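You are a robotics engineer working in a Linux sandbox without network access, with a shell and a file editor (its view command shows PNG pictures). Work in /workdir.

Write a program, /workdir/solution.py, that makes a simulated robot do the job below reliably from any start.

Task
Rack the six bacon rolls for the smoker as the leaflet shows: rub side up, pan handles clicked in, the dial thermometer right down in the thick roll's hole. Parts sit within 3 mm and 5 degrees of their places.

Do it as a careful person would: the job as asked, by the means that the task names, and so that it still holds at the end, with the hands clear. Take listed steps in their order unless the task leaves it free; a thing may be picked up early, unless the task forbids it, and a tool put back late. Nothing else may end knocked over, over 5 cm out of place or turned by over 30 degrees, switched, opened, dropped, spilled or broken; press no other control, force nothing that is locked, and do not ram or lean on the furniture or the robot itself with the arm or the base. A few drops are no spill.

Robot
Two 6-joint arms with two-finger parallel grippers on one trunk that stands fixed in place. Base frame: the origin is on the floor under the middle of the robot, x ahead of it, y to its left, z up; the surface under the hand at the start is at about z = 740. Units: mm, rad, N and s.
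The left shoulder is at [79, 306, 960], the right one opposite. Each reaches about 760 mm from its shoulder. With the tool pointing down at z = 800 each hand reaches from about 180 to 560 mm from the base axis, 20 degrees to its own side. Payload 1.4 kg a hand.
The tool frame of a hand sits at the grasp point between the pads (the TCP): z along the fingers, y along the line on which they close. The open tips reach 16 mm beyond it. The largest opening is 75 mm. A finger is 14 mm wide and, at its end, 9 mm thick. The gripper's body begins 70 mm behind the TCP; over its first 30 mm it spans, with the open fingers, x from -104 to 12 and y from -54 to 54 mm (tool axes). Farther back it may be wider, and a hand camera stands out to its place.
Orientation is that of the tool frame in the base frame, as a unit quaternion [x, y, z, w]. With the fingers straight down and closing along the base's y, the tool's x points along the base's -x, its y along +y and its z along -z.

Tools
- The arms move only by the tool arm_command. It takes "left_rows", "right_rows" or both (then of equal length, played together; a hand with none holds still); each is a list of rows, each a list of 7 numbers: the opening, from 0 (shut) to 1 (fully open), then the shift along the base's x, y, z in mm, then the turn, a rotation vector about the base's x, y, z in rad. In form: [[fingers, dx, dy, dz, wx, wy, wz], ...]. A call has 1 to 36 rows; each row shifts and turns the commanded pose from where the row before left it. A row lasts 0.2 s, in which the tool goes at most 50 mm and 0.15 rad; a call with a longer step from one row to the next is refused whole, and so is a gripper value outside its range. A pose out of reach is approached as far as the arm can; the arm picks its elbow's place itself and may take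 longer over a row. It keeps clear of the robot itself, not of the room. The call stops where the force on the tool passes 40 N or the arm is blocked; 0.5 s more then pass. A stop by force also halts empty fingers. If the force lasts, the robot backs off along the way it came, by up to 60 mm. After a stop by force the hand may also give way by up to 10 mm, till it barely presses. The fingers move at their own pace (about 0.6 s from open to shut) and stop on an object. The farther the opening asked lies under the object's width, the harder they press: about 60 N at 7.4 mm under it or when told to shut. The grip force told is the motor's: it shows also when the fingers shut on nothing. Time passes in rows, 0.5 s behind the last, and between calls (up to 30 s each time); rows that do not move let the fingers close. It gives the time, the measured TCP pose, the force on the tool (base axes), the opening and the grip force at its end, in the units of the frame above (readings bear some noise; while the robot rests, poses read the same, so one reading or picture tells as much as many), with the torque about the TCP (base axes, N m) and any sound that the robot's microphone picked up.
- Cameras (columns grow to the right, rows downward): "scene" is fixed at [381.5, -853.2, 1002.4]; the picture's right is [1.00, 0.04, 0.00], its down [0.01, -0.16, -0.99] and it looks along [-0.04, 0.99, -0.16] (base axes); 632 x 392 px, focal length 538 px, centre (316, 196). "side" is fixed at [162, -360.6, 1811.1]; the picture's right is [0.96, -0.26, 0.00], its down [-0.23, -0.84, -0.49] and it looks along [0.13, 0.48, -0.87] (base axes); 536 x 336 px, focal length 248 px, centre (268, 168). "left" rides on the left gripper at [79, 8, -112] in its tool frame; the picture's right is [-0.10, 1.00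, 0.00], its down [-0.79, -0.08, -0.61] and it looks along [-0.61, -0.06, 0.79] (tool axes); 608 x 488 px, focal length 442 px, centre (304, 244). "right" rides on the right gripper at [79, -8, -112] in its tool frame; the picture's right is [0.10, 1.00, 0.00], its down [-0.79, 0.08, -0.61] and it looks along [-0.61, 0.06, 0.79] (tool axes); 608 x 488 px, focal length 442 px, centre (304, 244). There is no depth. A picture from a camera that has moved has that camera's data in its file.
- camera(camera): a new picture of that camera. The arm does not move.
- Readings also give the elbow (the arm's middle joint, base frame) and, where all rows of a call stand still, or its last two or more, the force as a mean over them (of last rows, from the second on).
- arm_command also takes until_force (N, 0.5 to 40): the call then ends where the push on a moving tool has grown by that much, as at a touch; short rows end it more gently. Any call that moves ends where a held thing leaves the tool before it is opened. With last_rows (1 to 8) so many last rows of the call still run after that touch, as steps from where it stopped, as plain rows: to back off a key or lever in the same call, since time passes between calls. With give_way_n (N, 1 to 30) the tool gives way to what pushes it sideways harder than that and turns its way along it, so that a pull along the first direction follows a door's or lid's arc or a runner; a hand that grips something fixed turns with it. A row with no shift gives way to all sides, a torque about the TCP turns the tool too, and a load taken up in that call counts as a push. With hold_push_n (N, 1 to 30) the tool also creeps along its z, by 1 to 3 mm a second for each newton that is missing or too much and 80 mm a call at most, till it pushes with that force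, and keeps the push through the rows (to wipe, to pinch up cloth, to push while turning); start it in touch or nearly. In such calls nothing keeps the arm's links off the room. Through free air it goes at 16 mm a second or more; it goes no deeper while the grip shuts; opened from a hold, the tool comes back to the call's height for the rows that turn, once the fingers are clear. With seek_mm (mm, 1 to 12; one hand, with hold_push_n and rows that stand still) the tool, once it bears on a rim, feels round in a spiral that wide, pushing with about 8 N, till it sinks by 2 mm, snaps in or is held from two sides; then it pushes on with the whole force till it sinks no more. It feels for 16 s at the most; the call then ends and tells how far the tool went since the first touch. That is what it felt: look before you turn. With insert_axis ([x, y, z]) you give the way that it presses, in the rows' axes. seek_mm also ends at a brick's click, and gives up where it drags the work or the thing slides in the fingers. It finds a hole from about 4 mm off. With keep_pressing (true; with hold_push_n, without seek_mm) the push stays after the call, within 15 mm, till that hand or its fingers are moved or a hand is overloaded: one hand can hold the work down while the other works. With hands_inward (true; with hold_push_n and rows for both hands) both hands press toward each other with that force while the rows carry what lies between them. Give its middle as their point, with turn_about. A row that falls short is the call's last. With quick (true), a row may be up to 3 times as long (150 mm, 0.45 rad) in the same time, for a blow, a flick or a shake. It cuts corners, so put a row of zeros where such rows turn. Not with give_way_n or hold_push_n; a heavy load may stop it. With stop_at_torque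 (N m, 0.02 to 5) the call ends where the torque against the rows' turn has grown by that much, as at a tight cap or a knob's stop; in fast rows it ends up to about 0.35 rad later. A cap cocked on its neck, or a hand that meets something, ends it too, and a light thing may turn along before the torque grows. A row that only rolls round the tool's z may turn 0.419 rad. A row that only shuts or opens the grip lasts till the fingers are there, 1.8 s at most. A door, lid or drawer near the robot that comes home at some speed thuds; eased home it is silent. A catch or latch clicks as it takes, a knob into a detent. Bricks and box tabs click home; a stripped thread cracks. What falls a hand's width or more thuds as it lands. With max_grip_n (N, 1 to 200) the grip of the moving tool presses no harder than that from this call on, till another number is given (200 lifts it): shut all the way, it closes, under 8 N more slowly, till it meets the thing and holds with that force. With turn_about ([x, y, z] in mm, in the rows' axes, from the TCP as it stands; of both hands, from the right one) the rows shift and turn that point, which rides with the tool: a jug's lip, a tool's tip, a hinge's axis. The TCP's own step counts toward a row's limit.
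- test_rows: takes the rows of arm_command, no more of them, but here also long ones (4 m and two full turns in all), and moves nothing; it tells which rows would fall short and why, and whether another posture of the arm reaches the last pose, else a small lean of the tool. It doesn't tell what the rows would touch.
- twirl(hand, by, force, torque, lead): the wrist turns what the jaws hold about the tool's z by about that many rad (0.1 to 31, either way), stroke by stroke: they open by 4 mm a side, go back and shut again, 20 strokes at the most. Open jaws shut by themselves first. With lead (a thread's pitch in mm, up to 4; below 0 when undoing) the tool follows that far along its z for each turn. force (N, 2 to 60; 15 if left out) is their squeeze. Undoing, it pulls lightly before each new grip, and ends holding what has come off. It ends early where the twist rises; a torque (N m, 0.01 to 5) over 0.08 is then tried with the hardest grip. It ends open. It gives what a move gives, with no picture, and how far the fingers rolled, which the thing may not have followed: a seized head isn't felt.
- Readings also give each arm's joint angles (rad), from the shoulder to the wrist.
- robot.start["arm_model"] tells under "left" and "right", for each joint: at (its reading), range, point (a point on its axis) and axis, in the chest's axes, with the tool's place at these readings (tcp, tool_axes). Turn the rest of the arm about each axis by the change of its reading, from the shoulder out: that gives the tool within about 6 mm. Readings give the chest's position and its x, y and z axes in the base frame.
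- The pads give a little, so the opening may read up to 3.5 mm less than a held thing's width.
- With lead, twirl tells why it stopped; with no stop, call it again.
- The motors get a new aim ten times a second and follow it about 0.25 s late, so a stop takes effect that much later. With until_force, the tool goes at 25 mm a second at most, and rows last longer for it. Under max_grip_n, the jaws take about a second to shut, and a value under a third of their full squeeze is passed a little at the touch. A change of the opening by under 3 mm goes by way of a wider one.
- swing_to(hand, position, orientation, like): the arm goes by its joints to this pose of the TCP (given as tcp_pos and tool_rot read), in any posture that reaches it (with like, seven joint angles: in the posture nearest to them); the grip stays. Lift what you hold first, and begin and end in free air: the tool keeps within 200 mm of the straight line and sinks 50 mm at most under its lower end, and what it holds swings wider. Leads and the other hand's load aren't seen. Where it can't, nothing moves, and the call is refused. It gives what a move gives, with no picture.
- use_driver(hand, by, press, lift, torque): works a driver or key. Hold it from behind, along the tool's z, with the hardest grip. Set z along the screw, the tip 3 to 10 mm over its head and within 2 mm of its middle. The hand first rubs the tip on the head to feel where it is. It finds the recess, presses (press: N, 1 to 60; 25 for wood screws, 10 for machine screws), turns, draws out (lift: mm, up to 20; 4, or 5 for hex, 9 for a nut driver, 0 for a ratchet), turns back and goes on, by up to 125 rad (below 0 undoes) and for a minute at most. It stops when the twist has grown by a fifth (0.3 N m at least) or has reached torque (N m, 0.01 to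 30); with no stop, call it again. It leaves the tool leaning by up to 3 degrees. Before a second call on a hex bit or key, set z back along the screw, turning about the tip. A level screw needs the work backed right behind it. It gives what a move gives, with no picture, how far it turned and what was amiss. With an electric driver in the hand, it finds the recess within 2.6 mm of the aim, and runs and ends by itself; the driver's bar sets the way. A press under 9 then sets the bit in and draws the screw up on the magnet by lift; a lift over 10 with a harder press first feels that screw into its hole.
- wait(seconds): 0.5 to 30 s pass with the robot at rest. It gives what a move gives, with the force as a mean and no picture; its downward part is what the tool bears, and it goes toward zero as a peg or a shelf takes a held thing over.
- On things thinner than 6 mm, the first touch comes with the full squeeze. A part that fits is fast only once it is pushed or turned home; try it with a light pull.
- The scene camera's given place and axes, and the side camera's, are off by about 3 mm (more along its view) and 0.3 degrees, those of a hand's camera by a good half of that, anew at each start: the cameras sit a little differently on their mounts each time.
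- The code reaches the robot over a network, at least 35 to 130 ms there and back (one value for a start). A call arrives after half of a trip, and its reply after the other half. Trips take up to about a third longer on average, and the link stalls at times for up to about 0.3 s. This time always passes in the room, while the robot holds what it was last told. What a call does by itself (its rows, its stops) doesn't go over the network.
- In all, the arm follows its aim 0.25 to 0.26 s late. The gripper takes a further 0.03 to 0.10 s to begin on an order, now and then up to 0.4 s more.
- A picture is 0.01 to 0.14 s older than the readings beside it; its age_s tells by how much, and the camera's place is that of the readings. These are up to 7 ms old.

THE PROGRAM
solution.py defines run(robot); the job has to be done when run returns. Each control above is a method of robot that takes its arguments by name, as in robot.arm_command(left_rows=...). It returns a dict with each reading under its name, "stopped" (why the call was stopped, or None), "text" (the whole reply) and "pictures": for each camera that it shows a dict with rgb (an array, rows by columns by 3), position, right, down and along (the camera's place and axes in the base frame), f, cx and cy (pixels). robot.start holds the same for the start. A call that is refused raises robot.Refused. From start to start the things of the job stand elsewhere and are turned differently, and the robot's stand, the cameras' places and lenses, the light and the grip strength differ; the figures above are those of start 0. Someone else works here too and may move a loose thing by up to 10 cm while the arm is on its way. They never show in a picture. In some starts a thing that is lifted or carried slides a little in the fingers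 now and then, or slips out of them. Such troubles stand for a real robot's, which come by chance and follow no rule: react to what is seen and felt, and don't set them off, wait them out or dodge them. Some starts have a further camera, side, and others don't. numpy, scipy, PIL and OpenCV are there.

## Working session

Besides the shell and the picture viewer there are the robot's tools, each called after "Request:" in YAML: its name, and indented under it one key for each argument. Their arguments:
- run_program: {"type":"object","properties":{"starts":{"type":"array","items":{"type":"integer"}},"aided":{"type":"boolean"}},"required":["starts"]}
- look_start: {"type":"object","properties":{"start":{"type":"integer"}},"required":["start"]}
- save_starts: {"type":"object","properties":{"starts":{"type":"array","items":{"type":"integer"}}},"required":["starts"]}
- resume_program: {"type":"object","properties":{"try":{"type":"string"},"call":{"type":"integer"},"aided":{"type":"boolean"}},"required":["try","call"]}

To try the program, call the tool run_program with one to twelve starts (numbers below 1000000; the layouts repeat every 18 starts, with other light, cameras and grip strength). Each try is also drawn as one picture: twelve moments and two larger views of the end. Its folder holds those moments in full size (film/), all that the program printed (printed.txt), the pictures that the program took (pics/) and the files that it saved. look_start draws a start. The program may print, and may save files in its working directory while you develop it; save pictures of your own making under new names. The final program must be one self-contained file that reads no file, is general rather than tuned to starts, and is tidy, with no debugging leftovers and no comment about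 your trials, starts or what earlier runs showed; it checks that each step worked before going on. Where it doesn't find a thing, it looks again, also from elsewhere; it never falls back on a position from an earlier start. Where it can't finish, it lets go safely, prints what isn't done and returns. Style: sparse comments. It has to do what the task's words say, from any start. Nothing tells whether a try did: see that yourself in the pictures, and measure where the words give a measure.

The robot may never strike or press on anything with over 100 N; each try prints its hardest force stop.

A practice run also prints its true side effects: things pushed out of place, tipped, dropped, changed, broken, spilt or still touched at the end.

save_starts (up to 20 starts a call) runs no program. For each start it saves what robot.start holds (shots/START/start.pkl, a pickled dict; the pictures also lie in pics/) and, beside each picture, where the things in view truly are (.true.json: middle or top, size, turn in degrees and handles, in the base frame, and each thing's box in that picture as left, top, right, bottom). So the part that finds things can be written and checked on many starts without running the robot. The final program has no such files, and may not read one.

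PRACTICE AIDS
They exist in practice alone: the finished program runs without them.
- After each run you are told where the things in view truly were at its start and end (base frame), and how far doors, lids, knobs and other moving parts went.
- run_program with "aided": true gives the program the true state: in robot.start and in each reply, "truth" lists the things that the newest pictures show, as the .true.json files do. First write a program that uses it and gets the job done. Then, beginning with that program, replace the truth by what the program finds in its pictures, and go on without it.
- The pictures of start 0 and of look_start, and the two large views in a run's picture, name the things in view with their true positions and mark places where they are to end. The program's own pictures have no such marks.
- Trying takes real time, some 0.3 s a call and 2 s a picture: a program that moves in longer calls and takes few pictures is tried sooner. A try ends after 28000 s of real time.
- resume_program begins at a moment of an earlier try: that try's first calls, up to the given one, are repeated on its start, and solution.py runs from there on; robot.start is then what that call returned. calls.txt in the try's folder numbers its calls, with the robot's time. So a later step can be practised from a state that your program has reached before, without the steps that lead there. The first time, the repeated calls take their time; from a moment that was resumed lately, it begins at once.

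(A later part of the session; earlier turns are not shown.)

```bash
cd /workdir && wc src/*.py && cat src/a_base.py src/b_shapes.py
```

```text
  175   745  5304 src/a_base.py
  233  1717 12005 src/b_shapes.py
  312  2122 16393 src/c_vision.py
  355  1876 15993 src/d_world.py
  125   726  5567 src/e_plan.py
  208  1108 10007 src/f_hands.py
  310  1388 13270 src/g_job.py
 1718  9682 78539 total
"""Racks six bacon rolls in the drip pan, sets the thermometer and clicks in the handles.

Known shapes are matched to the hand cameras' pictures. A Kalman filter turns the matches into
poses of the things and into corrections of the arms' readings. Units: mm, rad, N.
"""
import itertools
import re
from collections import Counter
from contextlib import suppress
from dataclasses import dataclass, field

import cv2
import numpy as np
from scipy.ndimage import gaussian_filter1d, maximum_filter1d
from scipy.spatial.transform import Rotation

TABLE = 740.0
SIDE = {"left": 1, "right": -1}
FULL_OPENING = 75.0


class Stuck(Exception):
    """The job cannot go on."""


# ---------------------------------------------------------------- poses (4 x 4, or stacks of them)

def pose(R=np.eye(3), p=(0, 0, 0)):
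    R, p = np.asarray(R, float), np.asarray(p, float)
    M = np.zeros(np.broadcast_shapes(R.shape[:-2], p.shape[:-1]) + (4, 4))
    M[..., :3, :3], M[..., :3, 3], M[..., 3, 3] = R, p, 1
    return M


def shift(x=0, y=0, z=0):
    return pose(p=(x, y, z))


def turn(axis, angle):
    i, j = (axis + 1) % 3, (axis + 2) % 3
    M = pose(p=np.zeros(np.shape(angle) + (3,)))
    M[..., i, i] = M[..., j, j] = np.cos(angle)
    M[..., j, i], M[..., i, j] = np.sin(angle), -np.sin(angle)
    return M


def rx(angle):
    return turn(0, angle)


def ry(angle):
    return turn(1, angle)


def rz(angle):
    return turn(2, angle)


def degrees(first, last, step):
    return np.radians(np.arange(first, last + step / 2, step))


def inv(M):
    R = M[..., :3, :3].swapaxes(-1, -2)
    return pose(R, -(R @ M[..., :3, 3:])[..., 0])


def apply(M, points):
    return points @ M[..., :3, :3].swapaxes(-1, -2) + M[..., None, :3, 3]


def chain(*stacks):
    """All products of one pose from each stack."""
    out = np.eye(4)[None]
    for stack in stacks:
        out = (out[:, None] @ np.reshape(stack, (-1, 4, 4))).reshape(-1, 4, 4)
    return out


def twist(v):
    v = np.array(v, float)
    return pose(Rotation.from_rotvec(v[..., 3:]).as_matrix(), v[..., :3])


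def untwist(M):
    return np.concatenate([M[..., :3, 3], Rotation.from_matrix(M[..., :3, :3]).as_rotvec()], -1)


def adjoint(M):
    R = M[:3, :3]
    return np.block([[R, np.cross(M[:3, 3], R.T).T], [np.zeros((3, 3)), R]])


def gap(A, B):
    """Distance and angle between two poses."""
    v = untwist(inv(A) @ B)
    return norm(v[..., :3]), norm(v[..., 3:])


def norm(v):
    return np.sqrt(np.einsum("...i,...i", v, v))


def unit(v):
    return v / np.maximum(norm(v), 1e-9)[..., None]


def ramp(x, low, high):
    return np.clip((x - low) / (high - low), 0, 1)


def grid(*axes):
    return np.array(list(itertools.product(*axes)), float)


def spread(*sigmas):
    return np.diag(np.square(np.hstack(sigmas), dtype=float))


# ---------------------------------------------------------------- the arms

DOWN = ry(np.pi)
JOINT_LOW = np.array([-2.58, -1.536, 0.38, -1.536, -1.536, -2.059])
JOINT_HIGH = np.array([2.58, 2.059, 3.054, 1.536, 1.536, 2.059])
WRIST_TO_TCP = (43.8, 0, 166.4)
CAMERA = {hand: pose(p=(79, 7.7 * s, -112.4)) @ rz(s * 0.0974) @ ry(-0.6585) @ rz(np.pi / 2)
          for hand, s in SIDE.items()}


def shoulder(hand):
    return np.array([60, 300 * SIDE[hand], 960.0])


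def forward(hand, q):
    q = np.moveaxis(q, -1, 0)
    return (shift(*shoulder(hand)) @ rz(q[0]) @ shift(20) @ ry(q[1]) @ shift(z=264) @ ry(q[2])
            @ shift(-60, 0, 245) @ ry(q[3]) @ shift(z=73.9) @ rx(q[4]) @ rz(q[5])
            @ shift(*WRIST_TO_TCP))


def backward(hand, M):
    """Joint angles for tool poses; out of reach, the elbow's angle falls below its limit."""
    wrist = M[..., :3, 3] - M[..., :3, :3] @ WRIST_TO_TCP - shoulder(hand)
    q0 = np.arctan2(wrist[..., 1], wrist[..., 0])
    A = rz(-q0) @ M
    pitch = np.arctan2(A[..., 0, 2], A[..., 2, 2]) % (2 * np.pi)
    r = norm(wrist[..., :2]) - 20 - 73.9 * np.sin(pitch)
    z = wrist[..., 2] - 73.9 * np.cos(pitch)
    upper, fore = 264, np.hypot(245, 60)
    c = (r * r + z * z - upper ** 2 - fore ** 2) / (2 * upper * fore)
    bend = np.arccos(np.clip(c, -1, 1))
    q1 = np.arctan2(r, z) - np.arctan2(fore * np.sin(bend), upper + fore * np.cos(bend))
    q2 = bend + np.arctan2(60, 245) - 100 * np.maximum(c - 1, 0)
    return np.stack([q0, q1, q2, pitch - q1 - q2, -np.arcsin(np.clip(A[..., 1, 2], -1, 1)),
                     np.arctan2(A[..., 1, 0], A[..., 1, 1])], -1)


def joint_room(q):
    return np.minimum(q - JOINT_LOW, JOINT_HIGH - q).min(-1)


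def finger(opening, side, tip):
    """Points on one wedge-shaped finger, in the tool frame."""
    z = np.array([16, 9, 2, -5, -12, -19, -26, -33, -39, -45, -52, -70])
    back = np.interp(-z, (-16, 30, 52), (-7, -50, -104))
    thickness = np.interp(-z, (-16, 0, 52), (tip, 9, 23))
    return np.vstack([np.c_[x, side * (opening / 2 + y), z] for y in (0 * z, thickness)
                      for x in (7 - np.minimum(z, 0) / 25, back, back / 2)])


def hand_points(hand, opening):
    palm = grid(np.linspace(-104, 12, 6), np.linspace(-56, 56, 6), [-70])
    wrist = grid((-104, -46, 12), (-56, 0, 56), (-100, -135))
    camera = apply(CAMERA[hand], grid((-22, 0, 22), (-20, 0, 20), (-24, 4)))
    return np.vstack([finger(opening, 1, 9), finger(opening, -1, 9), palm, wrist, camera])


# ---------------------------------------------------------------- the things' shapes
# A row of edges: point, tangent, the two faces' normals, colour step outward, wire radius, and
# whether it shows only as an outline. A box: middle, half size, corner radius.

UP = (0, 0, 1)
BLUE_INSIDE, BRIGHT_INSIDE, DARK_INSIDE = (0, .7, 0), (-.7, .7, 0), (.7, 0, 0)


def edge_rows(points, tangent, face=(0, 0, 0), other=None, step=(0, 0, 0), radius=0, outline=0):
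    parts = points, tangent, face, face if other is None else other, step
    n = len(points)
    return np.hstack([np.broadcast_to(p, (n, 3)) for p in parts] + [[[radius, outline]] * n])


def line(a, b, n, **kind):
    a, b = np.array(a, float), np.array(b, float)
    return edge_rows(a + np.linspace(0, 1, n + 2)[1:-1, None] * (b - a), unit(b - a), **kind)


def circle(middle, r, n, face=UP, rim=False, **kind):
    axes = rz(np.arange(n) * 2 * np.pi / n)[:, :3]
    return edge_rows(middle + r * axes[..., 0], axes[..., 1] * face[2], face=face,
                     other=axes[..., 0] if rim else None, **kind)


def rectangle(middle, x, y, n, top=True, **kind):
    corners = np.add(middle, [(x, -y, 0), (x, y, 0), (-x, y, 0), (-x, -y, 0)])
    return np.vstack([line(a, b, n, face=np.cross(unit(b - a), UP), other=UP if top else None,
                           **kind) for a, b in zip(corners, np.roll(corners, -1, 0))])


def moved_edges(M, edges):
    directions = edges[:, 3:12].reshape(-1, 3, 3) @ M[:3, :3].T
    return np.c_[apply(M, edges[:, :3]), directions.reshape(-1, 9), edges[:, 12:]]


def border(x, y, z, n):
    return rectangle((0, 0, z), x, y, n)[:, :3]


def plate_marks(colour, x, y, z):
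    return [(colour, 1, border(x - 9, y - 9, z, 6)), (colour, -1, border(x + 9, y + 9, z, 6)),
            (colour, 1, grid((-x / 2, 0, x / 2), (-y / 2, 0, y / 2), [z]))]


@dataclass(eq=False)
class Shape:
    name: str
    count: int
    edges: np.ndarray
    boxes: list
    marks: list                 # (colour, weight, points) by which it is searched for
    rests: list                 # (pose, its uncertainty) in which it is searched for
    period: float = 180         # degrees of yaw after which its marks repeat
    two_way: bool = False       # the same when turned end for end
    variants: np.ndarray = None  # turns of the thing that its marks do not tell apart
    blur: tuple = (.15, .003, .002)  # mm, rad and share of the distance that a match is off
    good: float = .65           # least quality of a match
    solid: bool = True
    skin: np.ndarray = None     # surface points, normals and colours
    grasps: np.ndarray = None   # tool poses in the thing's frame
    widths: np.ndarray = None
    dislike: np.ndarray = 0     # cost of each grasp
    squeeze: float = 200
    depth: float = 12           # how far it goes down into its place
    plugs: bool = False         # it has pins that go into holes
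    stances: np.ndarray = None  # turns in which it can be laid on a board
    glimpse: float = .2         # least share of it that must be in sight for a match
    hull: np.ndarray = field(init=False)

    def __post_init__(self):
        self.boxes = np.array(self.boxes, float)
        self.hull = np.vstack([b[:3] + grid(*[np.linspace(-h, h, int(2 + h / 14))
                                              for h in b[3:6] - b[6] / 4]) for b in self.boxes])
        if self.variants is None:
            self.variants = np.eye(4)[None]
        if self.grasps is not None:
            self.widths = np.broadcast_to(self.widths, len(self.grasps))


FLAT = (12, 12, .1, .001, .001, .12)
LOOSE = (8, 8, 10, .25, .25, .2)
QUARTERS = rz(degrees(0, 270, 90))
HEADINGS = QUARTERS[::2]
PITCHES = ry(degrees(-52.5, 52.5, 7.5))
SOCKETS = grid((-40, 40), (-139, 139), [29.5])
PAN_FLOOR = 4
BLOCK = np.array([135, -90, 80])
HANDLE_BLOCKS = grid([136], (-75, 75), [36])


def pan_shape():
    edges = [rectangle((0, 0, 22.6), 123, 128, 26, step=BLUE_INSIDE, outline=1),
             rectangle((0, 0, .9), 122.4, 126.4, 26, top=False, step=BLUE_INSIDE)]
    edges += [circle(s, 7.5, 12, step=BRIGHT_INSIDE) for s in SOCKETS]
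    edges += [circle(s - (0, 0, 1.4), 3, 8, step=DARK_INSIDE) for s in SOCKETS]
    boxes = [(0, 0, 2, 122, 126, 2, 0)] + [(x, y, 15, 7.5, 7.5, 15, 2) for x, y, _ in SOCKETS]
    for s in (-1, 1):
        boxes += [(121.3 * s, 0, 11.3, 1.7, 128, 11.3, 0), (0, 126.3 * s, 11.3, 123, 1.7, 11.3, 0)]
    return Shape("pan", 1, np.vstack(edges), boxes, plate_marks("blue", 123, 128, 12),
                 [(shift(z=TABLE), FLAT)], period=90, two_way=True, variants=QUARTERS[:2],
                 blur=(.15, .001, .001), glimpse=.06)


def rack_board_shape():
    edges = [rectangle((0, 0, 8.7), 165, 140, 14, outline=1)]
    edges += [rectangle(b, 13, 55, 5) for b in HANDLE_BLOCKS]
    boxes = [(0, 0, 5, 165, 140, 5, 0)] + [(x, y, 23, 13, 55, 13, 0) for x, y, _ in HANDLE_BLOCKS]
    return Shape("rack board", 1, np.vstack(edges), boxes, plate_marks("wood", 165, 140, 9),
                 [(shift(z=TABLE), FLAT)], variants=QUARTERS, blur=(.5, .003, .002), good=.75)


def meat_board_shape():
    edges = [rectangle((0, 0, 9.5), 165, 122.5, 14, step=BRIGHT_INSIDE, outline=1),
             rectangle(BLOCK - (0, 0, 70), 20, 20, 4, top=False, step=DARK_INSIDE)]
    for x, y in grid((-1, 1), (-1, 1)):
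        corner = BLOCK + (20 * x, 20 * y, 0)
        edges.append(line(corner - (0, 0, 70), corner, 5, face=(x, 0, 0), other=(0, y, 0),
                          outline=1))
    boxes = [(0, 0, 5, 165, 122.5, 5, 0), (*BLOCK[:2], 45, 20, 20, 35, 0)]
    return Shape("meat board", 1, np.vstack(edges), boxes, plate_marks("white", 165, 122.5, 9),
                 [(shift(z=TABLE), FLAT)], variants=HEADINGS, blur=(.5, .003, .002), good=.75)


def rack_shape():
    wires, boxes = [], []
    for s in (-1, 1):
        wires += [((55 * s, -119.2, 2), (55 * s, 119.2, 2), 18),
                  ((-55, 119.2 * s, 2), (55, 119.2 * s, 2), 8),
                  ((-27, 39 * s, 25), (27, 39 * s, 25), 5)]
        boxes += [(55 * s, 0, 2, 2, 121, 2, 2), (0, 119.2 * s, 2, 57, 2, 2, 2),
                  (0, 39 * s, 24, 29, 3, 3, 2), (27 * s, 0, 11.8, 2, 100, 2, 2),
                  (0, 117 * s, 14, 29, 3, 13, 2)]
        for y in (-78, 0, 78):
            wires.append(((27 * s, y - 16.3, 11.8), (27 * s, y + 16.3, 11.8), 4))
            wires += [((27 * s, y + 16.3 * u, 11.8), (27 * s, y + 39 * u, 25), 3) for u in (-1, 1)]
    edges = np.vstack([line(*w, radius=2) for w in wires])
    marks = [("steel", 1, edges[:, :3]),
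             ("steel", -1, grid((-42, 0, 42), np.linspace(-100, 100, 8), [6]))]
    leaning = [ry(a) @ DOWN @ shift(z=-8.5 - 5 * abs(np.sin(a))) for a in degrees(-40, 40, 5)]
    grasps = chain(shift(z=11.8) @ rz(np.pi / 2), HEADINGS, leaning)
    return Shape("rack", 2, edges, boxes, marks,
                 [(shift(z=TABLE + 10), (6, 6, .5, .004, .004, .08)), (shift(z=TABLE + 8), LOOSE)],
                 two_way=True, blur=(.2, .003, .003), solid=False, grasps=grasps, widths=58, depth=19,
                 stances=np.eye(4)[None], glimpse=.1)


def handle_shape(end=28, bend=9, collar=23.5, grip=72, wire=3):
    edges = [line((-end, 0, grip), (end, 0, grip), 12, radius=9.5)]
    boxes = [(0, 0, grip, end, 9.5, 9.5, 8)]
    for M in HEADINGS:
        face = shift(end, 0, grip) @ ry(np.pi / 2)
        ends = np.vstack([circle((0, 0, 0), 8, 14), circle((0, 0, -1.5), 9.5, 14, outline=1)])
        slope = unit((ends[:, :3] * (1, 1, 0)) / 9 + UP)
        ends[:14, 9:12] = ends[14:, 6:9] = slope[:14]
        ends[14:, 9:12] = unit(ends[14:, :3] * (1, 1, 0))
        ends[:14, 16] = 1
        arc = apply(shift(40 - bend, 0, grip - bend) @ ry(degrees(0, 90, 30)), [(0, 0, bend)])[:, 0]
        leg = [moved_edges(face, ends), circle((40, 0, collar), 5.9, 12),
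               line((40, 0, collar), (40, 0, grip - bend), 9, radius=wire),
               line((40, 0, 2), (40, 0, 21), 4, radius=wire)]
        leg += [line(a, b, 1, radius=wire) for a, b in zip(arc, arc[1:])]
        edges.append(moved_edges(M, np.vstack(leg)))
        boxes.append((40 * M[0, 0], 0, 37, 3, 3, 37, 3))
    marks = [("red", 1, grid(np.linspace(-26, 26, 6), (-4, 4), [grip])),
             ("red", -.5, border(38, 17, grip, 4))]
    grasps = chain(shift(z=grip), rx(degrees(-100, 100, 10)), HEADINGS, PITCHES,
                   DOWN @ shift(z=-6))
    rests = [(shift(z=TABLE + 14), (8, 8, 1, .05, .02, .2))]
    return Shape("handle", 2, np.vstack(edges), boxes, marks, rests, two_way=True,
                 blur=(.25, .008, .005), good=.5, grasps=grasps, widths=19, depth=21.5, plugs=True,
                 dislike=4 * ramp(abs(grasps[:, 0, 2]), .05, .4))


def thermometer_shape():
    under = (0, 0, -1)
    edges = [circle((0, 0, -.7), 23.3, 32, rim=True, outline=1), circle((0, 0, 0), 21.5, 32),
             circle((0, 0, -11), 23.3, 32, face=under, rim=True, outline=1),
             line((0, 0, -19), (0, 0, -76), 16, radius=2)]
    boxes = [(0, 0, -6, 23.5, 10, 6, 2), (0, 0, -6, 10, 23.5, 6, 2), (0, 0, -6, 19, 19, 6, 2),
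             (0, 0, -46, 2, 2, 35, 2)]
    marks = [("white", 1, circle((0, 0, 0), 15, 12)[:, :3]),
             ("white", -1, circle((0, 0, 0), 29, 12)[:, :3])]
    grasps = chain(shift(z=-6), rz(degrees(0, 345, 15)), ry(degrees(-130, 130, 10)),
                   DOWN @ shift(z=-8))
    return Shape("thermometer", 1, np.vstack(edges), boxes, marks,
                 [(shift(z=TABLE + 99), (6, 6, 1, .03, .03, .01))], period=0, blur=(.2, .008, .004),
                 grasps=grasps, widths=47, dislike=8 * ramp(grasps[:, 2, 0], -.4, .1), squeeze=30,
                 depth=32.5, plugs=True, stances=chain(ry(1.86), rz(degrees(0, 330, 30))))


# The slim roll on a capsule-shaped grid, from its open end on and from its top round:
# distance from the capsule's spine, orange and red. Each character is a level from "0" up.
ROLL_TABLE = """
@@ROLL@@
"""


def roll_shape(name, count, scale, edges):
    rows = np.array([[[ord(c) - ord("0") for c in part] for part in row.split()]
                     for row in ROLL_TABLE.replace("~", "\\").strip().splitlines()])
    n, _, m = rows.shape
    arc = ((np.arange(n) + .5) / n - .5) * (60 + 20 * np.pi)
    spine = np.clip(arc, -30, 30)
    way = chain(rx(-np.arange(m) * 2 * np.pi / m), ry((arc - spine) / 20))[:, :3, 2]
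    points = way.reshape(m, n, 3).swapaxes(0, 1) * (10 + .3 * rows[:, 0, :, None])
    points[..., 0] += spine[:, None]
    points *= scale
    normals = unit(np.cross(np.gradient(points, axis=0),
                            np.roll(points, -1, 1) - np.roll(points, 1, 1)))
    skin = np.dstack([points, normals, 1.6 * rows[:, 1], .7 * rows[:, 2] - 12]).reshape(-1, 8)
    half = np.multiply((51, 21.3, 18), scale)
    marks = [("meat", 1, grid(np.linspace(-42, 40, 7), (-11, 0, 11), [6]) * scale),
             ("meat", -.5, border(half[0] + 12, half[1] + 10, 0, 5))]
    grasps = chain(rx(degrees(-180, 172.5, 7.5)), HEADINGS, PITCHES, DOWN @ shift(z=-7))
    widths = 2 * np.hypot(half[1] * grasps[:, 1, 1], half[2] * grasps[:, 2, 1])
    rests = [(shift(z=TABLE + 9 + half[2]), (6, 6, 7, .25, .12, .15))]
    variants = chain(HEADINGS, rx(np.radians([0, 40, -40, 80, -80, 130, -130, 180])))
    return Shape(name, count, edges, [(0, 0, 0, *half, .6 * half[2])], marks, rests,
                 variants=variants[np.argsort(-variants[:, 2, 2], kind="stable")],
                 blur=(.3, .012, .013), good=.6, skin=skin, grasps=grasps, widths=widths,
                 dislike=(grasps[:, 2, 1] / .4) ** 2, squeeze=22,
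                 stances=rx(np.radians([0, 18, -18, 38, -38, 85, -85, 130, -130])))


HOLE_TOP = 21
PAN, RACK_BOARD, MEAT_BOARD = pan_shape(), rack_board_shape(), meat_board_shape()
RACK, HANDLE, THERMOMETER = rack_shape(), handle_shape(), thermometer_shape()
SLIM = roll_shape("slim roll", 5, (1, 1, 1), np.zeros((0, 17)))
THICK = roll_shape("thick roll", 1, (1.058, 1.275, 1.275),
                   circle((0, 0, HOLE_TOP), 3.6, 12, step=DARK_INSIDE))
```

```bash
cd /workdir && cat src/c_vision.py src/d_world.py
```

```text
# ---------------------------------------------------------------- matching shapes to a picture

def sample(image, uv):
    uv = np.ascontiguousarray(uv, np.float32)
    flat = uv.reshape(len(uv), -1, 2)
    out = cv2.remap(image, flat, None, cv2.INTER_LINEAR, borderMode=cv2.BORDER_REPLICATE)
    return out.reshape(uv.shape[:-1] + image.shape[2:])


class Lens:
    """A hand camera's projection and the part of its picture that the gripper hides."""

    def __init__(self, data, hand, opening):
        self.hand, self.opening, self.f = hand, opening, data["f"]
        self.centre = np.array([data["cx"], data["cy"]]) - .5
        blind, layers = np.zeros(data["rgb"].shape[:2], np.uint8), []
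        for part in (grid((-104, 12), (-62, 62), (-67, -100)), finger(opening, 1, 3),
                     finger(opening, -1, 3)):
            uv = self.project(apply(inv(CAMERA[hand]), part))
            cv2.fillConvexPoly(blind, cv2.convexHull(uv.astype(np.int32)), 1)
            wide = cv2.dilate(blind, np.ones((13, 13)))
            wide[[0, -1]] = wide[:, [0, -1]] = 1
            layers.append(cv2.distanceTransform(1 - wide, cv2.DIST_L2, 3))
        self.room = np.dstack([layers[2], layers[0]])

    def project(self, X):
        return X[..., :2] / np.maximum(X[..., 2:], 1) * self.f + self.centre

    def room_at(self, uv, X):
        """Pixels to the nearest blind part; the fingers do not hide what is before them."""
        x, y, z = np.moveaxis(apply(CAMERA[self.hand], X), -1, 0)
        before = (z < 25) & ((x > 11) | (x > -12) & (abs(y) < self.opening / 2 + 3))
        return np.where(before, *np.moveaxis(sample(self.room, uv), -1, 0)[::-1])

    def shows(self, X, margin=3):
        return (self.room_at(self.project(X), X) > margin) & (X[..., 2] > 30)

    def flow(self, M, points):
        """How the points' pixels move with a small twist of the thing."""
        X = apply(M, points)
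        d = (M[:2, :3] - (X[:, :2] / X[:, 2:])[..., None] * M[2, :3]) * self.f / X[:, 2:, None]
        return np.concatenate([d, np.cross(points[:, None], d)], 2)


class Picture(Lens):
    def __init__(self, data, hand, opening):
        super().__init__(data, hand, opening)
        rgb = data["rgb"].astype(np.float32)
        grey = rgb[-60:, 150:-150].mean((0, 1))
        r, g, b = np.moveaxis(rgb * (grey.mean() / grey) * (62 / grey.mean()) ** .7, 2, 0)
        light = (r + g + b) / 3 + 12
        # Channels: brightness, orange against blue, red against green.
        self.colour = np.dstack([40 * np.log(light / 74), 90 * (r - b) / light,
                                 45 * (r + b - 2 * g) / light])
        self.blurred = {}

    def chroma(self, pixels):
        level = round(2 * np.log2(max(pixels, .7)))
        if level not in self.blurred:
            self.blurred[level] = cv2.GaussianBlur(self.colour[..., 1:], (0, 0), 2 ** (level / 2))
        return self.blurred[level]

    def likeness(self, colour):
        """From -1 to 1 for each pixel, 0 where it does not tell."""
        light, orange, red = np.moveaxis(cv2.GaussianBlur(self.colour, (0, 0), 1), 2, 0)
        meat = np.maximum(ramp(orange, 55, 70), ramp(red, 5, 11) * ramp(orange, 15, 30))
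        if colour == "steel":
            tint = cv2.morphologyEx(abs(orange), cv2.MORPH_BLACKHAT, np.ones((15, 15)))
            like = cv2.dilate(ramp(tint, 8, 22), np.ones((5, 5)))
        else:
            like = {"blue": ramp(-orange, 5, 25), "meat": meat,
                    "red": ramp(red, 20, 30) * ramp(orange, 65, 85),
                    "white": np.maximum(ramp(light, 15, 28) * ramp(-abs(orange - 5), -25, -15),
                                        meat / 2),
                    "wood": ramp(light, 8, 20) * ramp(orange, 15, 40) * (1 - meat)}[colour]
        return ((2 * like - 1) * (self.room[..., 0] > 0)).astype(np.float32)


def hidden(X, frames, halves):
    """Whether boxes (camera in each box's frame, half sizes) stand in front of points."""
    out, limit = np.zeros(len(X), bool), 1 - 3 / norm(X)
    middles = inv(frames)[:, :3, 3]
    along = (middles @ X.T / (X * X).sum(1)).clip(0, 1)
    aside = (middles ** 2).sum(1)[:, None] - along * (2 * middles @ X.T - along * (X * X).sum(1))
    for k in np.flatnonzero(aside.min(1, initial=np.inf) < (halves ** 2).sum(1)):
        rays = frames[k, :3, :3] @ X.T + 1e-9
        a, b = ((s * halves[k] - frames[k, :3, 3])[:, None] / rays for s in (-1, 1))
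        near, far = np.minimum(a, b).max(0), np.maximum(a, b).min(0)
        out |= (near < far) & (near > 0) & (near < limit)
    return out


def outline(picture, skin, M):
    """Edges where a smooth thing's surface turns out of sight."""
    X = apply(M, skin[:, :3])
    uv = picture.project(X)
    uv -= uv.mean(0)
    axes, _, _ = np.linalg.svd(uv.T @ uv)
    flat = uv @ axes
    flat /= flat.std(0)
    sector = np.floor(np.arctan2(flat[:, 0], flat[:, 1]) * 24 / np.pi)
    order = np.lexsort((-norm(flat), sector))
    pick = order[np.unique(sector[order], return_index=True)[1]]
    sight = unit(X[pick]) @ M[:3, :3]
    tangent = np.cross(skin[pick, 3:6], sight)
    return edge_rows(skin[pick, :3], unit(tangent))[norm(tangent) > .9]


class View:
    """What the picture holds around a shape's edges and skin, for a pose in the camera."""

    def __init__(self, picture, shape, M, blockers, reach):
        self.picture, self.reach, self.scale = picture, reach, picture.f / norm(M[:3, 3])
        edges, eye = shape.edges, inv(M)[:3, 3]
        if shape.skin is not None:
            edges = np.vstack([edges, outline(picture, shape.skin, M)])
        elif shape.solid:
            own = inv(M @ pose(p=shape.boxes[:, :3])), np.maximum(shape.boxes[:, 3:6] - 1.5, .1)
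            blockers = [np.concatenate(pair) for pair in zip(blockers, own)]

        def in_sight(points, margin):
            X = apply(M, points)
            return picture.shows(X, margin) & ~hidden(X, *blockers)

        sight = unit(eye - edges[:, :3])
        a, b = (sight * edges[:, 6:9]).sum(1), (sight * edges[:, 9:12]).sum(1)
        facing = np.where(edges[:, 16] > 0, a * b < 0,
                          (np.maximum(a, b) > .08) | ~edges[:, 6:9].any(1))
        along = (sight * edges[:, 3:6]).sum(1, keepdims=True)
        facing &= abs(along[:, 0]) < .99
        front = edges[:, :3] + 1.3 * edges[:, 15:16] * unit(sight - along * edges[:, 3:6])
        self.edges = edges[facing & in_sight(front, 3 + edges[:, 15] * self.scale)]
        self.share = len(self.edges) / max(facing.sum(), 1)
        self.skin = None
        if shape.skin is not None:
            slant = (unit(eye - shape.skin[:, :3]) * shape.skin[:, 3:6]).sum(1)
            keep = (slant > .35) & in_sight(shape.skin[:, :3], 2 * self.scale)
            self.share = keep.sum() / (slant > .35).sum()
            if keep.sum() < 30:
                self.edges = self.edges[:0]
            self.skin, self.slant = shape.skin[keep], slant[keep]
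        self.empty = len(self.edges) < 8
        if not self.empty:
            self.read_edges(M)
            if self.skin is not None:
                self.skin_uv = picture.project(apply(M, self.skin[:, :3]))
                self.skin_flow = picture.flow(M, self.skin[:, :3])

    def read_edges(self, M):
        """Edge strength across each edge, at half-pixel offsets within reach."""
        picture, edges = self.picture, self.edges
        X = apply(M, edges[:, :3])
        uv, flow = picture.project(X), picture.flow(M, edges[:, :3])
        along = unit((flow[..., :3] @ edges[:, 3:6, None])[..., 0])
        across = along[:, ::-1] * (1, -1)
        self.flow = (across[:, None] @ flow)[:, 0]
        ray = picture.project(X + edges[:, 15:16] * unit(np.cross(X, edges[:, 3:6] @ M[:3, :3].T)))
        half = abs(((ray - uv) * across).sum(1))
        span = int(self.reach + half.max() + 5)
        line_uv = uv[:, None] + np.arange(-span, span + .1, .5)[:, None] * across[:, None]
        colour = sum(sample(picture.colour, line_uv + k * along[:, None]) for k in (-1.5, 0, 1.5))
        slope = gaussian_filter1d(colour, 1.4, axis=1, order=1) * 2 / 3
        step = edges[:, None, 12:15]
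        strength = np.where(step.any(2), np.maximum(-(slope * step).sum(2), 0), norm(slope))
        strength = np.sqrt(strength * (picture.room_at(line_uv, X[:, None]) > 0) + 1) - 1
        self.offsets = np.arange(-self.reach, self.reach + .1, .5)
        row = np.arange(len(edges))[:, None] + 0 * self.offsets
        sides = [sample(strength.astype(np.float32),
                        np.dstack([2 * (self.offsets + s * half[:, None] + span), row]))
                 for s in (-1, 1)]
        self.strength = np.sqrt(sides[0] * sides[1])

    def best_twist(self, S):
        """Searches the twists that S allows, by rounds of random trials."""
        rng, L = np.random.default_rng(0), np.linalg.cholesky(S)
        J, rows = self.flow @ L, np.arange(len(self.flow))
        contrast = self.strength - gaussian_filter1d(self.strength, 16, axis=1)
        trials = rng.normal(size=(1500, 6)) * .9
        for width in (5, 3.5, 2.5, 1.5, 1):
            wide = gaussian_filter1d(maximum_filter1d(contrast, int(2 * width) + 1), width)
            wide[:, [0, -1]] = 0
            index = np.rint(2 * (trials @ J.T + self.reach)).astype(int)
            score = wide[rows, index.clip(0, wide.shape[1] - 1)].sum(1) - (trials ** 2).sum(1)
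            if self.skin is not None:
                some = slice(None, None, 1 + len(self.skin) // 130)
                uv = np.tensordot(np.float32(trials), np.float32(self.skin_flow[some] @ L), (1, 2))
                uv += np.float32(self.skin_uv[some])
                got, known = sample(self.picture.chroma(2 * self.scale), uv), self.skin[some, 6:]
                miss = sum(((got[..., c] - np.float32(known[:, c])) / noise) ** 2
                           for c, noise in enumerate((18, 6)))
                score += 200 * np.exp(-.5 * miss).mean(1)
            best = trials[np.argsort(-score)[:40]]
            step = np.linalg.cholesky(np.linalg.inv(4 * J.T @ J / len(J) / width ** 2
                                                    + 4 * np.eye(6)))
            trials = np.vstack([best, best.repeat(30, 0) + rng.normal(size=(1200, 6)) @ step.T])
        return L @ best[0]

    def equations(self, tolerance):
        """Normal equations for a twist towards the picture, and the match's quality."""
        s, rows = self.strength, np.arange(len(self.edges))
        peak = np.zeros_like(s)
        peak[:, 1:-1] = s[:, 1:-1] * (s[:, 1:-1] >= np.maximum(s[:, :-2], s[:, 2:]))
        k = (peak * np.exp(-.5 * (self.offsets / 1.5 / tolerance) ** 2)).argmax(1)
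        k = k.clip(1, s.shape[1] - 2)
        a, b, c = s[rows, k - 1], peak[rows, k], s[rows, k + 1]
        miss = self.offsets[k] + np.clip(.25 * (a - c) / np.minimum(a - 2 * b + c, -1e-6), -.3, .3)
        noise = max(.6, (.1 if self.skin is None else .5) * self.scale)
        weight = ramp(b, .3, 1.8) / (1 + (miss / max(tolerance, 1.5 * noise)) ** 2) ** 2
        J = self.flow * (weight / noise ** 2)[:, None]
        H, g = J.T @ self.flow, J.T @ miss
        quality = np.mean(ramp(b, .3, 1.2) * np.exp(-.5 * (miss / 2 / noise) ** 2))
        if self.skin is None:
            return H, g, quality
        image, likeness = self.picture.chroma(1.3 * self.scale), []
        seen = sample(image, self.skin_uv)
        slope = np.stack([sample(image, self.skin_uv + d) - sample(image, self.skin_uv - d)
                          for d in np.eye(2)], 2) / 2
        for channel, noise in enumerate((9, 2.5)):
            known, got = self.skin[:, 6 + channel], seen[:, channel]
            J = (slope[:, channel, None] @ self.skin_flow)[:, 0]
            miss = known - got
            weight = self.slant / (1 + ((miss - np.median(miss)) / 1.5 / noise) ** 2)
            # The light may shift and scale each colour.
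            light = np.c_[np.ones(len(known)), known, self.skin[:, 3:6]]
            both = np.c_[J, miss]
            both -= light @ np.linalg.solve(light.T * weight @ light + np.diag([0, 1e3, 5, 5, 5]),
                                            light.T * weight @ both)
            normal = both.T * weight @ both / noise ** 2 / 4
            H, g = H + normal[:6, :6], g + normal[:6, 6]
            likeness.append(1 - np.mean(np.minimum(miss ** 2, 3 * known.var() + 9 * noise ** 2))
                            / (2 * known.var() + 2 * noise ** 2))
        return H, g, .3 * quality + .7 * np.mean(likeness)


@dataclass
class Match:
    pose: np.ndarray            # in the camera
    covariance: np.ndarray
    quality: float
    share: float                # how much of the thing is in sight


def match(picture, shape, guess, S, blockers, least_share):
    """Fits a shape near a guess with covariance S; None if too little of it is in sight."""
    M, view = guess, View(picture, shape, guess, blockers, 6)
    if view.empty or view.share < least_share:
        return None
    blur = np.sqrt(np.percentile((view.flow @ S * view.flow).sum(1), 90))
    for part in (1, .6, .25) if blur > 15 else (1, .25):
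        if blur * part > 2 and not view.empty:
            view = View(picture, shape, M, blockers, int(min(3 * blur * part + 6, 60)))
            if not view.empty:
                M = M @ twist(view.best_twist(S * part ** 2))
    prior = np.linalg.inv(S)
    for tolerance in (4, 2.5, 1.5, 1.2, 1) + (1, 1) * (shape.skin is not None):
        view = View(picture, shape, M, blockers, 9)
        if view.empty:
            return None
        H, g, quality = view.equations(tolerance)
        if tolerance < 2 and quality < shape.good / 2:
            return Match(M, S, quality, view.share)
        last = M
        M = M @ twist(np.linalg.solve(H + prior, g - prior @ untwist(inv(guess) @ M)))
    R = np.linalg.inv(H + spread([1 / 40] * 3, [1 / .4] * 3))
    depth = last[:3, 3] @ last[:3, :3] * shape.blur[2]
    floor = spread([shape.blur[0]] * 3, [shape.blur[1]] * 3)
    floor[:3, :3] += np.outer(depth, depth)
    return Match(last @ twist(R @ g), R + floor, quality, view.share)


def scan(picture, camera, shape, rest, taken, number):
    """The likeliest poses of a shape that lies somewhere as in rest, away from taken points."""
    marks = [(colour, weight, p) for colour, weight, points in shape.marks
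             for p in apply(rest, points)]
    radius = max(norm(p[:2]) for _, _, p in marks)
    cell = 3 if radius < 150 else 5
    pad = int(radius / cell) + 2
    floor = grid(np.arange(120, 800, 20), np.arange(-740, 760, 20), [TABLE])
    X = apply(inv(camera), floor)
    floor = floor[picture.shows(X) & (X[:, 2] < 700), :2]
    if not len(floor):
        return []
    corner = floor.min(0) - pad * cell
    size = (np.ptp(floor, axis=0) / cell).astype(int) + 2 * pad + 1
    likeness = {colour: picture.likeness(colour) for colour, _, _ in shape.marks}
    K = np.array([[picture.f, 0, picture.centre[0]], [0, picture.f, picture.centre[1]], [0, 0, 1]])
    layers = {}
    for colour, z in {(colour, round(p[2] / 4)) for colour, _, p in marks}:
< truncated lines 291-341 >
...arries a covariance from a frame's parent axes into the frame's own."""
    return adjoint(pose(M[:3, :3].T))


def box_distance(points, boxes):
    out = abs(points[:, None] - boxes[:, :3]) - boxes[:, 3:6] + boxes[:, 6:]
    return (norm(np.maximum(out, 0)) + np.minimum(out.max(-1), 0) - boxes[:, 6]).min(1)


class World:
    """A Kalman filter over both arms' errors and all things' poses."""

    def __init__(self):
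        self.error = {hand: np.zeros(27) for hand in SIDE}
        self.P = spread(ARM_ERROR, ARM_ERROR)
        self.joints, self.things, self.slopes = {}, [], {}
        self.fences = [(np.array([[0, 0, 950, 125, 230, 70, 0], [0, 0, 700, 110, 110, 300, 0],
                                  [200, 900, 700, 400, 230, 260, 0]], float), np.eye(4))]

    def all(self, *shapes):
        return [t for t in self.things if t.shape in shapes]

    def held(self, hand):
        return next((t for t in self.things if t.holder == hand), None)

    def fade(self, i, keep, sigma):
        self.P[i] *= keep
        self.P[:, i] *= keep
        self.P[i, i] += (1 - keep ** 2) * sigma ** 2

    def correct(self, step):
        for hand in SIDE:
            self.error[hand] += step[ARM_STATE[hand]]
        for thing in self.things:
            thing.pose = thing.pose @ twist(step[thing.state])
            thing.bias = thing.bias + step[thing.bias_state]

    def measure(self, model):
        """Takes in a measurement; model() gives its miss, slopes and covariance."""
        total = np.zeros(len(self.P))
        for _ in range(2):
            miss, J, R = model()
            K = np.linalg.solve(J @ self.P @ J.T + R, J @ self.P).T
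            step = K @ (miss + J @ total) - total
            total += step
            self.correct(step)
        self.P -= K @ J @ self.P
        self.P = (self.P + self.P.T) / 2

    def surprise(self, miss, J, R):
        return miss @ np.linalg.solve(J @ self.P @ J.T + R, miss)

    # the arms

    def moved(self, hand, q):
        if hand in self.joints:
            far, angle = gap(forward(hand, self.joints[hand]), forward(hand, q))
            keep = np.exp(-(far + 200 * angle) / 150)
            self.error[hand][POSTURE_ERROR] *= keep
            self.fade(ARM_STATE[hand][POSTURE_ERROR], keep, ARM_ERROR[POSTURE_ERROR])
        self.joints[hand] = q
        self.slopes.pop(hand, None)

    @staticmethod
    def levers(hand, q):
        heights = forward(hand, np.vstack([q, q + 1e-4 * np.eye(6)]))[:, 2, 3]
        return (heights[1:] - heights[0]) * 1e4 / 300

    def tool(self, hand, q=None, e=None):
        q = self.joints[hand] if q is None else q
        e = self.error[hand] if e is None else e
        true = q + e[..., :6] + e[..., 6:12] * self.levers(hand, q if q.ndim == 1 else q[0])
        return pose(p=e[..., 12:15]) @ forward(hand, true) @ twist(e[..., 15:21])

    def camera(self, hand, e=None):
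        e = self.error[hand] if e is None else e
        return self.tool(hand, e=e) @ twist(e[..., 21:]) @ CAMERA[hand]

    def camera_slopes(self, hand):
        if hand not in self.slopes:
            nudged = self.camera(hand, self.error[hand] + 1e-5 * np.eye(27))
            self.slopes[hand] = untwist(inv(self.camera(hand)) @ nudged).T * 1e5
        return self.slopes[hand]

    def sure_of(self, hand):
        """Whether pictures have told where this hand's camera points."""
        J, i = self.camera_slopes(hand)[3:], ARM_STATE[hand]
        return np.trace(J @ self.P[np.ix_(i, i)] @ J.T) < .07 ** 2

    def joints_for(self, hand, tool):
        """The readings at which the tool truly has this pose."""
        e = self.error[hand]
        true = backward(hand, pose(p=-e[12:15]) @ tool @ inv(twist(e[15:21])))
        q = true - e[:6]
        if q.ndim == 1:
            q = q - e[6:12] * self.levers(hand, np.maximum(q, JOINT_LOW))
        q[..., 2] = np.minimum(q[..., 2], true[..., 2] + .12)
        return q

    # the things

    def where(self, thing):
        return self.camera(thing.holder) @ thing.pose if thing.holder else thing.pose

    def in_tool(self, thing):
        return inv(self.tool(thing.holder)) @ self.where(thing)

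    def in_camera(self, thing, hand):
        """The thing's pose in a camera, and how that changes with the filter's state."""
        M = inv(self.camera(hand)) @ self.where(thing)
        J = np.zeros((6, len(self.P)))
        J[:, thing.state] = np.eye(6)
        J[:, ARM_STATE[hand]] -= adjoint(inv(M)) @ self.camera_slopes(hand)
        if thing.holder:
            J[:, ARM_STATE[thing.holder]] += (adjoint(inv(thing.pose))
                                              @ self.camera_slopes(thing.holder))
        return M, J

    def add(self, shape):
        self.things.append(Thing(shape, np.eye(4), *(len(self.P) + np.arange(12).reshape(2, 6))))
        self.P = np.pad(self.P, (0, 12))
        return self.things[-1]

    def reset(self, thing, M, covariance):
        self.fade(thing.state, 0, 0)
        self.fade(thing.bias_state, 0, 1)
        thing.pose, thing.bias, thing.lost = M, np.zeros(6), False
        self.loosen(thing, covariance)

    def reframe(self, thing, M):
        """Puts a thing's frame at M in its present frame."""
        F = np.eye(len(self.P))
        F[np.ix_(thing.state, thing.state)] = adjoint(inv(M))
        thing.pose, self.P = thing.pose @ M, F @ self.P @ F.T

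    def loosen(self, thing, covariance):
        self.P[np.ix_(thing.state, thing.state)] += covariance

    def slack(self, thing, size):
        """Covariance for having slipped in the fingers, or having been pushed."""
        if thing.holder:
            A = adjoint(inv(self.in_tool(thing)))
            return A @ SLIP @ A.T * size ** 2
        if thing.shape.grasps is None:
            return spread(2, 2, .01, 1e-4, 1e-4, .015) * size ** 2
        return spread(2, 2, 1, .04, .02, .03) * size ** 2

    def hand_over(self, thing, hand):
        """From now on the thing rides with this hand, or with None stays where it is."""
        arm, F = hand or thing.holder, np.eye(len(self.P))
        M = inv(self.camera(arm)) @ self.where(thing)
        F[np.ix_(thing.state, ARM_STATE[arm])] = ((-1 if hand else 1) * adjoint(inv(M))
                                                  @ self.camera_slopes(arm))
        self.P = F @ self.P @ F.T
        thing.pose, thing.holder = M if hand else self.where(thing), hand

    def compare(self, thing, hand, found):
        """A match's miss, slopes and noise. Most of its error lasts while the view does."""
        M, J = self.in_camera(thing, hand)
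        size = np.repeat([1, 50], 3)
        values, axes = np.linalg.eigh(found.covariance * np.outer(size, size))
        J[:, thing.bias_state] = L = axes * np.sqrt(2 * values) @ axes.T / size[:, None]
        return untwist(inv(M) @ found.pose) - L @ thing.bias, J, found.covariance / 2

    def update(self, thing, hand, found):
        self.measure(lambda: self.compare(thing, hand, found))

    def new_view(self, thing, M):
        eye = inv(M)[:3, 3]
        keep = np.exp(-2 * norm(eye - thing.eye) / norm(eye))
        thing.eye, thing.bias = eye, keep * thing.bias
        self.fade(thing.bias_state, keep, 1)

    def rests(self, thing, anchor, height):
        """Takes in that a thing rests at this height in the anchor's frame, if that can be so."""
        def model():
            hand = thing.holder or "left"
            (A, JA), (B, JB) = self.in_camera(anchor, hand), self.in_camera(thing, hand)
            M = inv(A) @ B
            J = M[2, :3] @ (JB - adjoint(inv(M)) @ JA)[:3]
            return np.array([height - M[2, 3]]), J[None], spread(.4)

        if self.surprise(*model()) < 12:
            self.measure(model)

    # pictures

    def blockers(self, hand, *skip):
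        frames, halves = [np.zeros((0, 4, 4))], [np.zeros((0, 3))]
        for thing in self.things:
            if thing.shape.solid and not thing.lost and thing not in skip:
                frames.append(inv(self.where(thing) @ pose(p=thing.shape.boxes[:, :3])))
                halves.append(thing.shape.boxes[:, 3:6])
        return np.vstack(frames) @ self.camera(hand), np.vstack(halves)

    def track(self, picture):
        """Matches the known things. Gives for each one in sight whether it was there."""
        hand, seen, gone = picture.hand, {}, []
        for thing in self.things:
            M, J = self.in_camera(thing, hand)
            if thing.lost or not picture.shows(apply(M, thing.shape.hull)).any():
                continue
            self.loosen(thing, self.slack(thing, .03))
            self.new_view(thing, M)
            S, blockers = J @ self.P @ J.T + spread([.4] * 3, [.004] * 3), self.blockers(hand, thing)
            for size in (0, 1, 3):
                slack = self.slack(thing, size)
                least = .3 if size else thing.shape.glimpse
                found = match(picture, thing.shape, M, S + slack, blockers, least)
                if found is None:
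                    break
                before = self.P.copy()
                self.loosen(thing, slack)
                seen[thing] = (found.quality > thing.shape.good
                               and self.surprise(*self.compare(thing, hand, found)) < 20)
                if seen[thing]:
                    self.update(thing, hand, found)
                    break
                self.P = before
                if found.share < .5:
                    del seen[thing]
                elif size == 3 and found.quality < .6 * thing.shape.good and not thing.holder:
                    gone.append(thing)
        for thing in gone:
            thing.lost = thing.shape.grasps is not None and any(seen.values())
        return seen

    def discover(self, picture, shapes, seen):
        """Searches a picture for things of these shapes, besides those seen in it."""
        hand, shape, sure = picture.hand, shapes[0], self.sure_of(picture.hand)

        def known():
            return [t for t in self.all(*shapes) if seen.get(t, sure and not t.lost)]

        def missing():
            return sum(s.count for s in shapes) - len(known())

        for k, (rest, _) in enumerate(shape.rests):
            if not missing():
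                return
            hits = scan(picture, self.camera(hand), shape, rest,
                        [self.where(t)[:3, 3] for t in known()], missing() + 3)
            hits = [hit for hit in self.hints(shape) + hits
                    if self.clearance(apply(shift(z=30) @ hit, shape.hull)[None], *self.things) > 0]
            for hit in hits[:missing() + 1 + len(self.hints(shape))]:
                best = missing() and self.examine(picture, shapes, k, hit @ inv(rest))
                if best and not any(seen.get(t) and self.overlap(t, best[1])
                                    for t in self.all(*shapes)):
                    thing = self.adopt(hand, seen, *best)
                    if thing:
                        seen[thing] = True

    def hints(self, shape):
        """Where a board would be if the things that stand upright were in its blocks."""
        if shape is RACK_BOARD:
            spots = [chain(t.pose, QUARTERS[1::2], pose(p=-HANDLE_BLOCKS)) for t in self.all(HANDLE)]
        elif shape is MEAT_BOARD:
            spots = [chain(pose(p=t.pose[:3, 3]), QUARTERS, shift(*-BLOCK))
                     for t in self.all(THERMOMETER)]
        else:
            return []
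        return [shift(*M[:2, 3], TABLE) @ rz(np.arctan2(M[1, 0], M[0, 0]))
                for group in spots[:1] for M in group]

    def overlap(self, thing, M):
        return norm(self.where(thing)[:3, 3] - M[:3, 3]) < 30

    def examine(self, picture, shapes, k, spot):
        """The best match among the shapes and their variants at a spot on the table."""
        hand, best = picture.hand, None
        arm = self.P[np.ix_(ARM_STATE[hand], ARM_STATE[hand])]
        near = [t for t in self.all(*shapes) if self.overlap(t, spot @ shapes[0].rests[k][0])]
        blockers = self.blockers(hand, *near)
        for n, variant in enumerate(shapes[0].variants):
            for shape in shapes:
                rest, sigma = shape.rests[k]
                M = spot @ rest @ variant
                A = turned(rest @ variant)
                guess = inv(self.camera(hand)) @ M
                J = adjoint(inv(guess)) @ self.camera_slopes(hand)
                S = J @ arm @ J.T
                # The search has already told where in the picture it is.
                across = np.c_[guess[:2, :3], np.zeros((2, 3))] @ S
                S -= across.T @ np.linalg.solve(across[:, :3] @ guess[:2, :3].T + np.eye(2), across)
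                least = .42 if shape.grasps is None else .6
                found = match(picture, shape, guess, S + A @ spread(sigma) @ A.T, blockers,
                              least - .1)
                if (found and found.share > least and found.quality > shape.good + .07
                        and (best is None or found.quality > best[3].quality)):
                    free = spread(np.add(sigma, (40, 40, 0, 0, 0, .4)))
                    best = shape, M, A @ free @ A.T, found
            if n % 2 and best and best[3].quality > best[0].good + .18:
                break
        return best

    def adopt(self, hand, seen, shape, M, covariance, found):
        others = sorted((t for t in self.all(shape) if not seen.get(t) and not t.holder),
                        key=lambda t: norm(t.pose[:3, 3] - M[:3, 3]))
        for thing, twin in itertools.product(others, HEADINGS[:1 + shape.two_way]):
            A = adjoint(twin)
            alike = Match(found.pose @ twin, A @ found.covariance @ A.T, found.quality, found.share)
            if not thing.lost and self.surprise(*self.compare(thing, hand, alike)) < 40:
                self.update(thing, hand, alike)
                return thing
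        thing = next((t for t in others if t.lost or self.overlap(t, M)), None)
        if thing is None and len(self.all(shape)) < shape.count:
            thing = self.add(shape)
        if thing:
            self.reset(thing, M, covariance)
            self.update(thing, hand, found)
        return thing

    # room

    def clearance(self, points, *skip):
        """For each set of points, how far it keeps from everything (up to 30 mm)."""
        least = np.minimum(points[..., 2].min(-1) - TABLE, 30)
        bodies = [(t.shape.boxes, t.pose) for t in self.things
                  if not (t.holder or t.lost or t in skip)]
        which = np.repeat(np.arange(len(points)), points.shape[1])
        points = points.reshape(-1, 3)
        for boxes, M in bodies + self.fences:
            local = apply(inv(M), points)
            near = np.all((local > (boxes[:, :3] - boxes[:, 3:6]).min(0) - 30)
                          & (local < (boxes[:, :3] + boxes[:, 3:6]).max(0) + 30), 1)
            np.minimum.at(least, which[near], box_distance(local[near], boxes))
        return least
```

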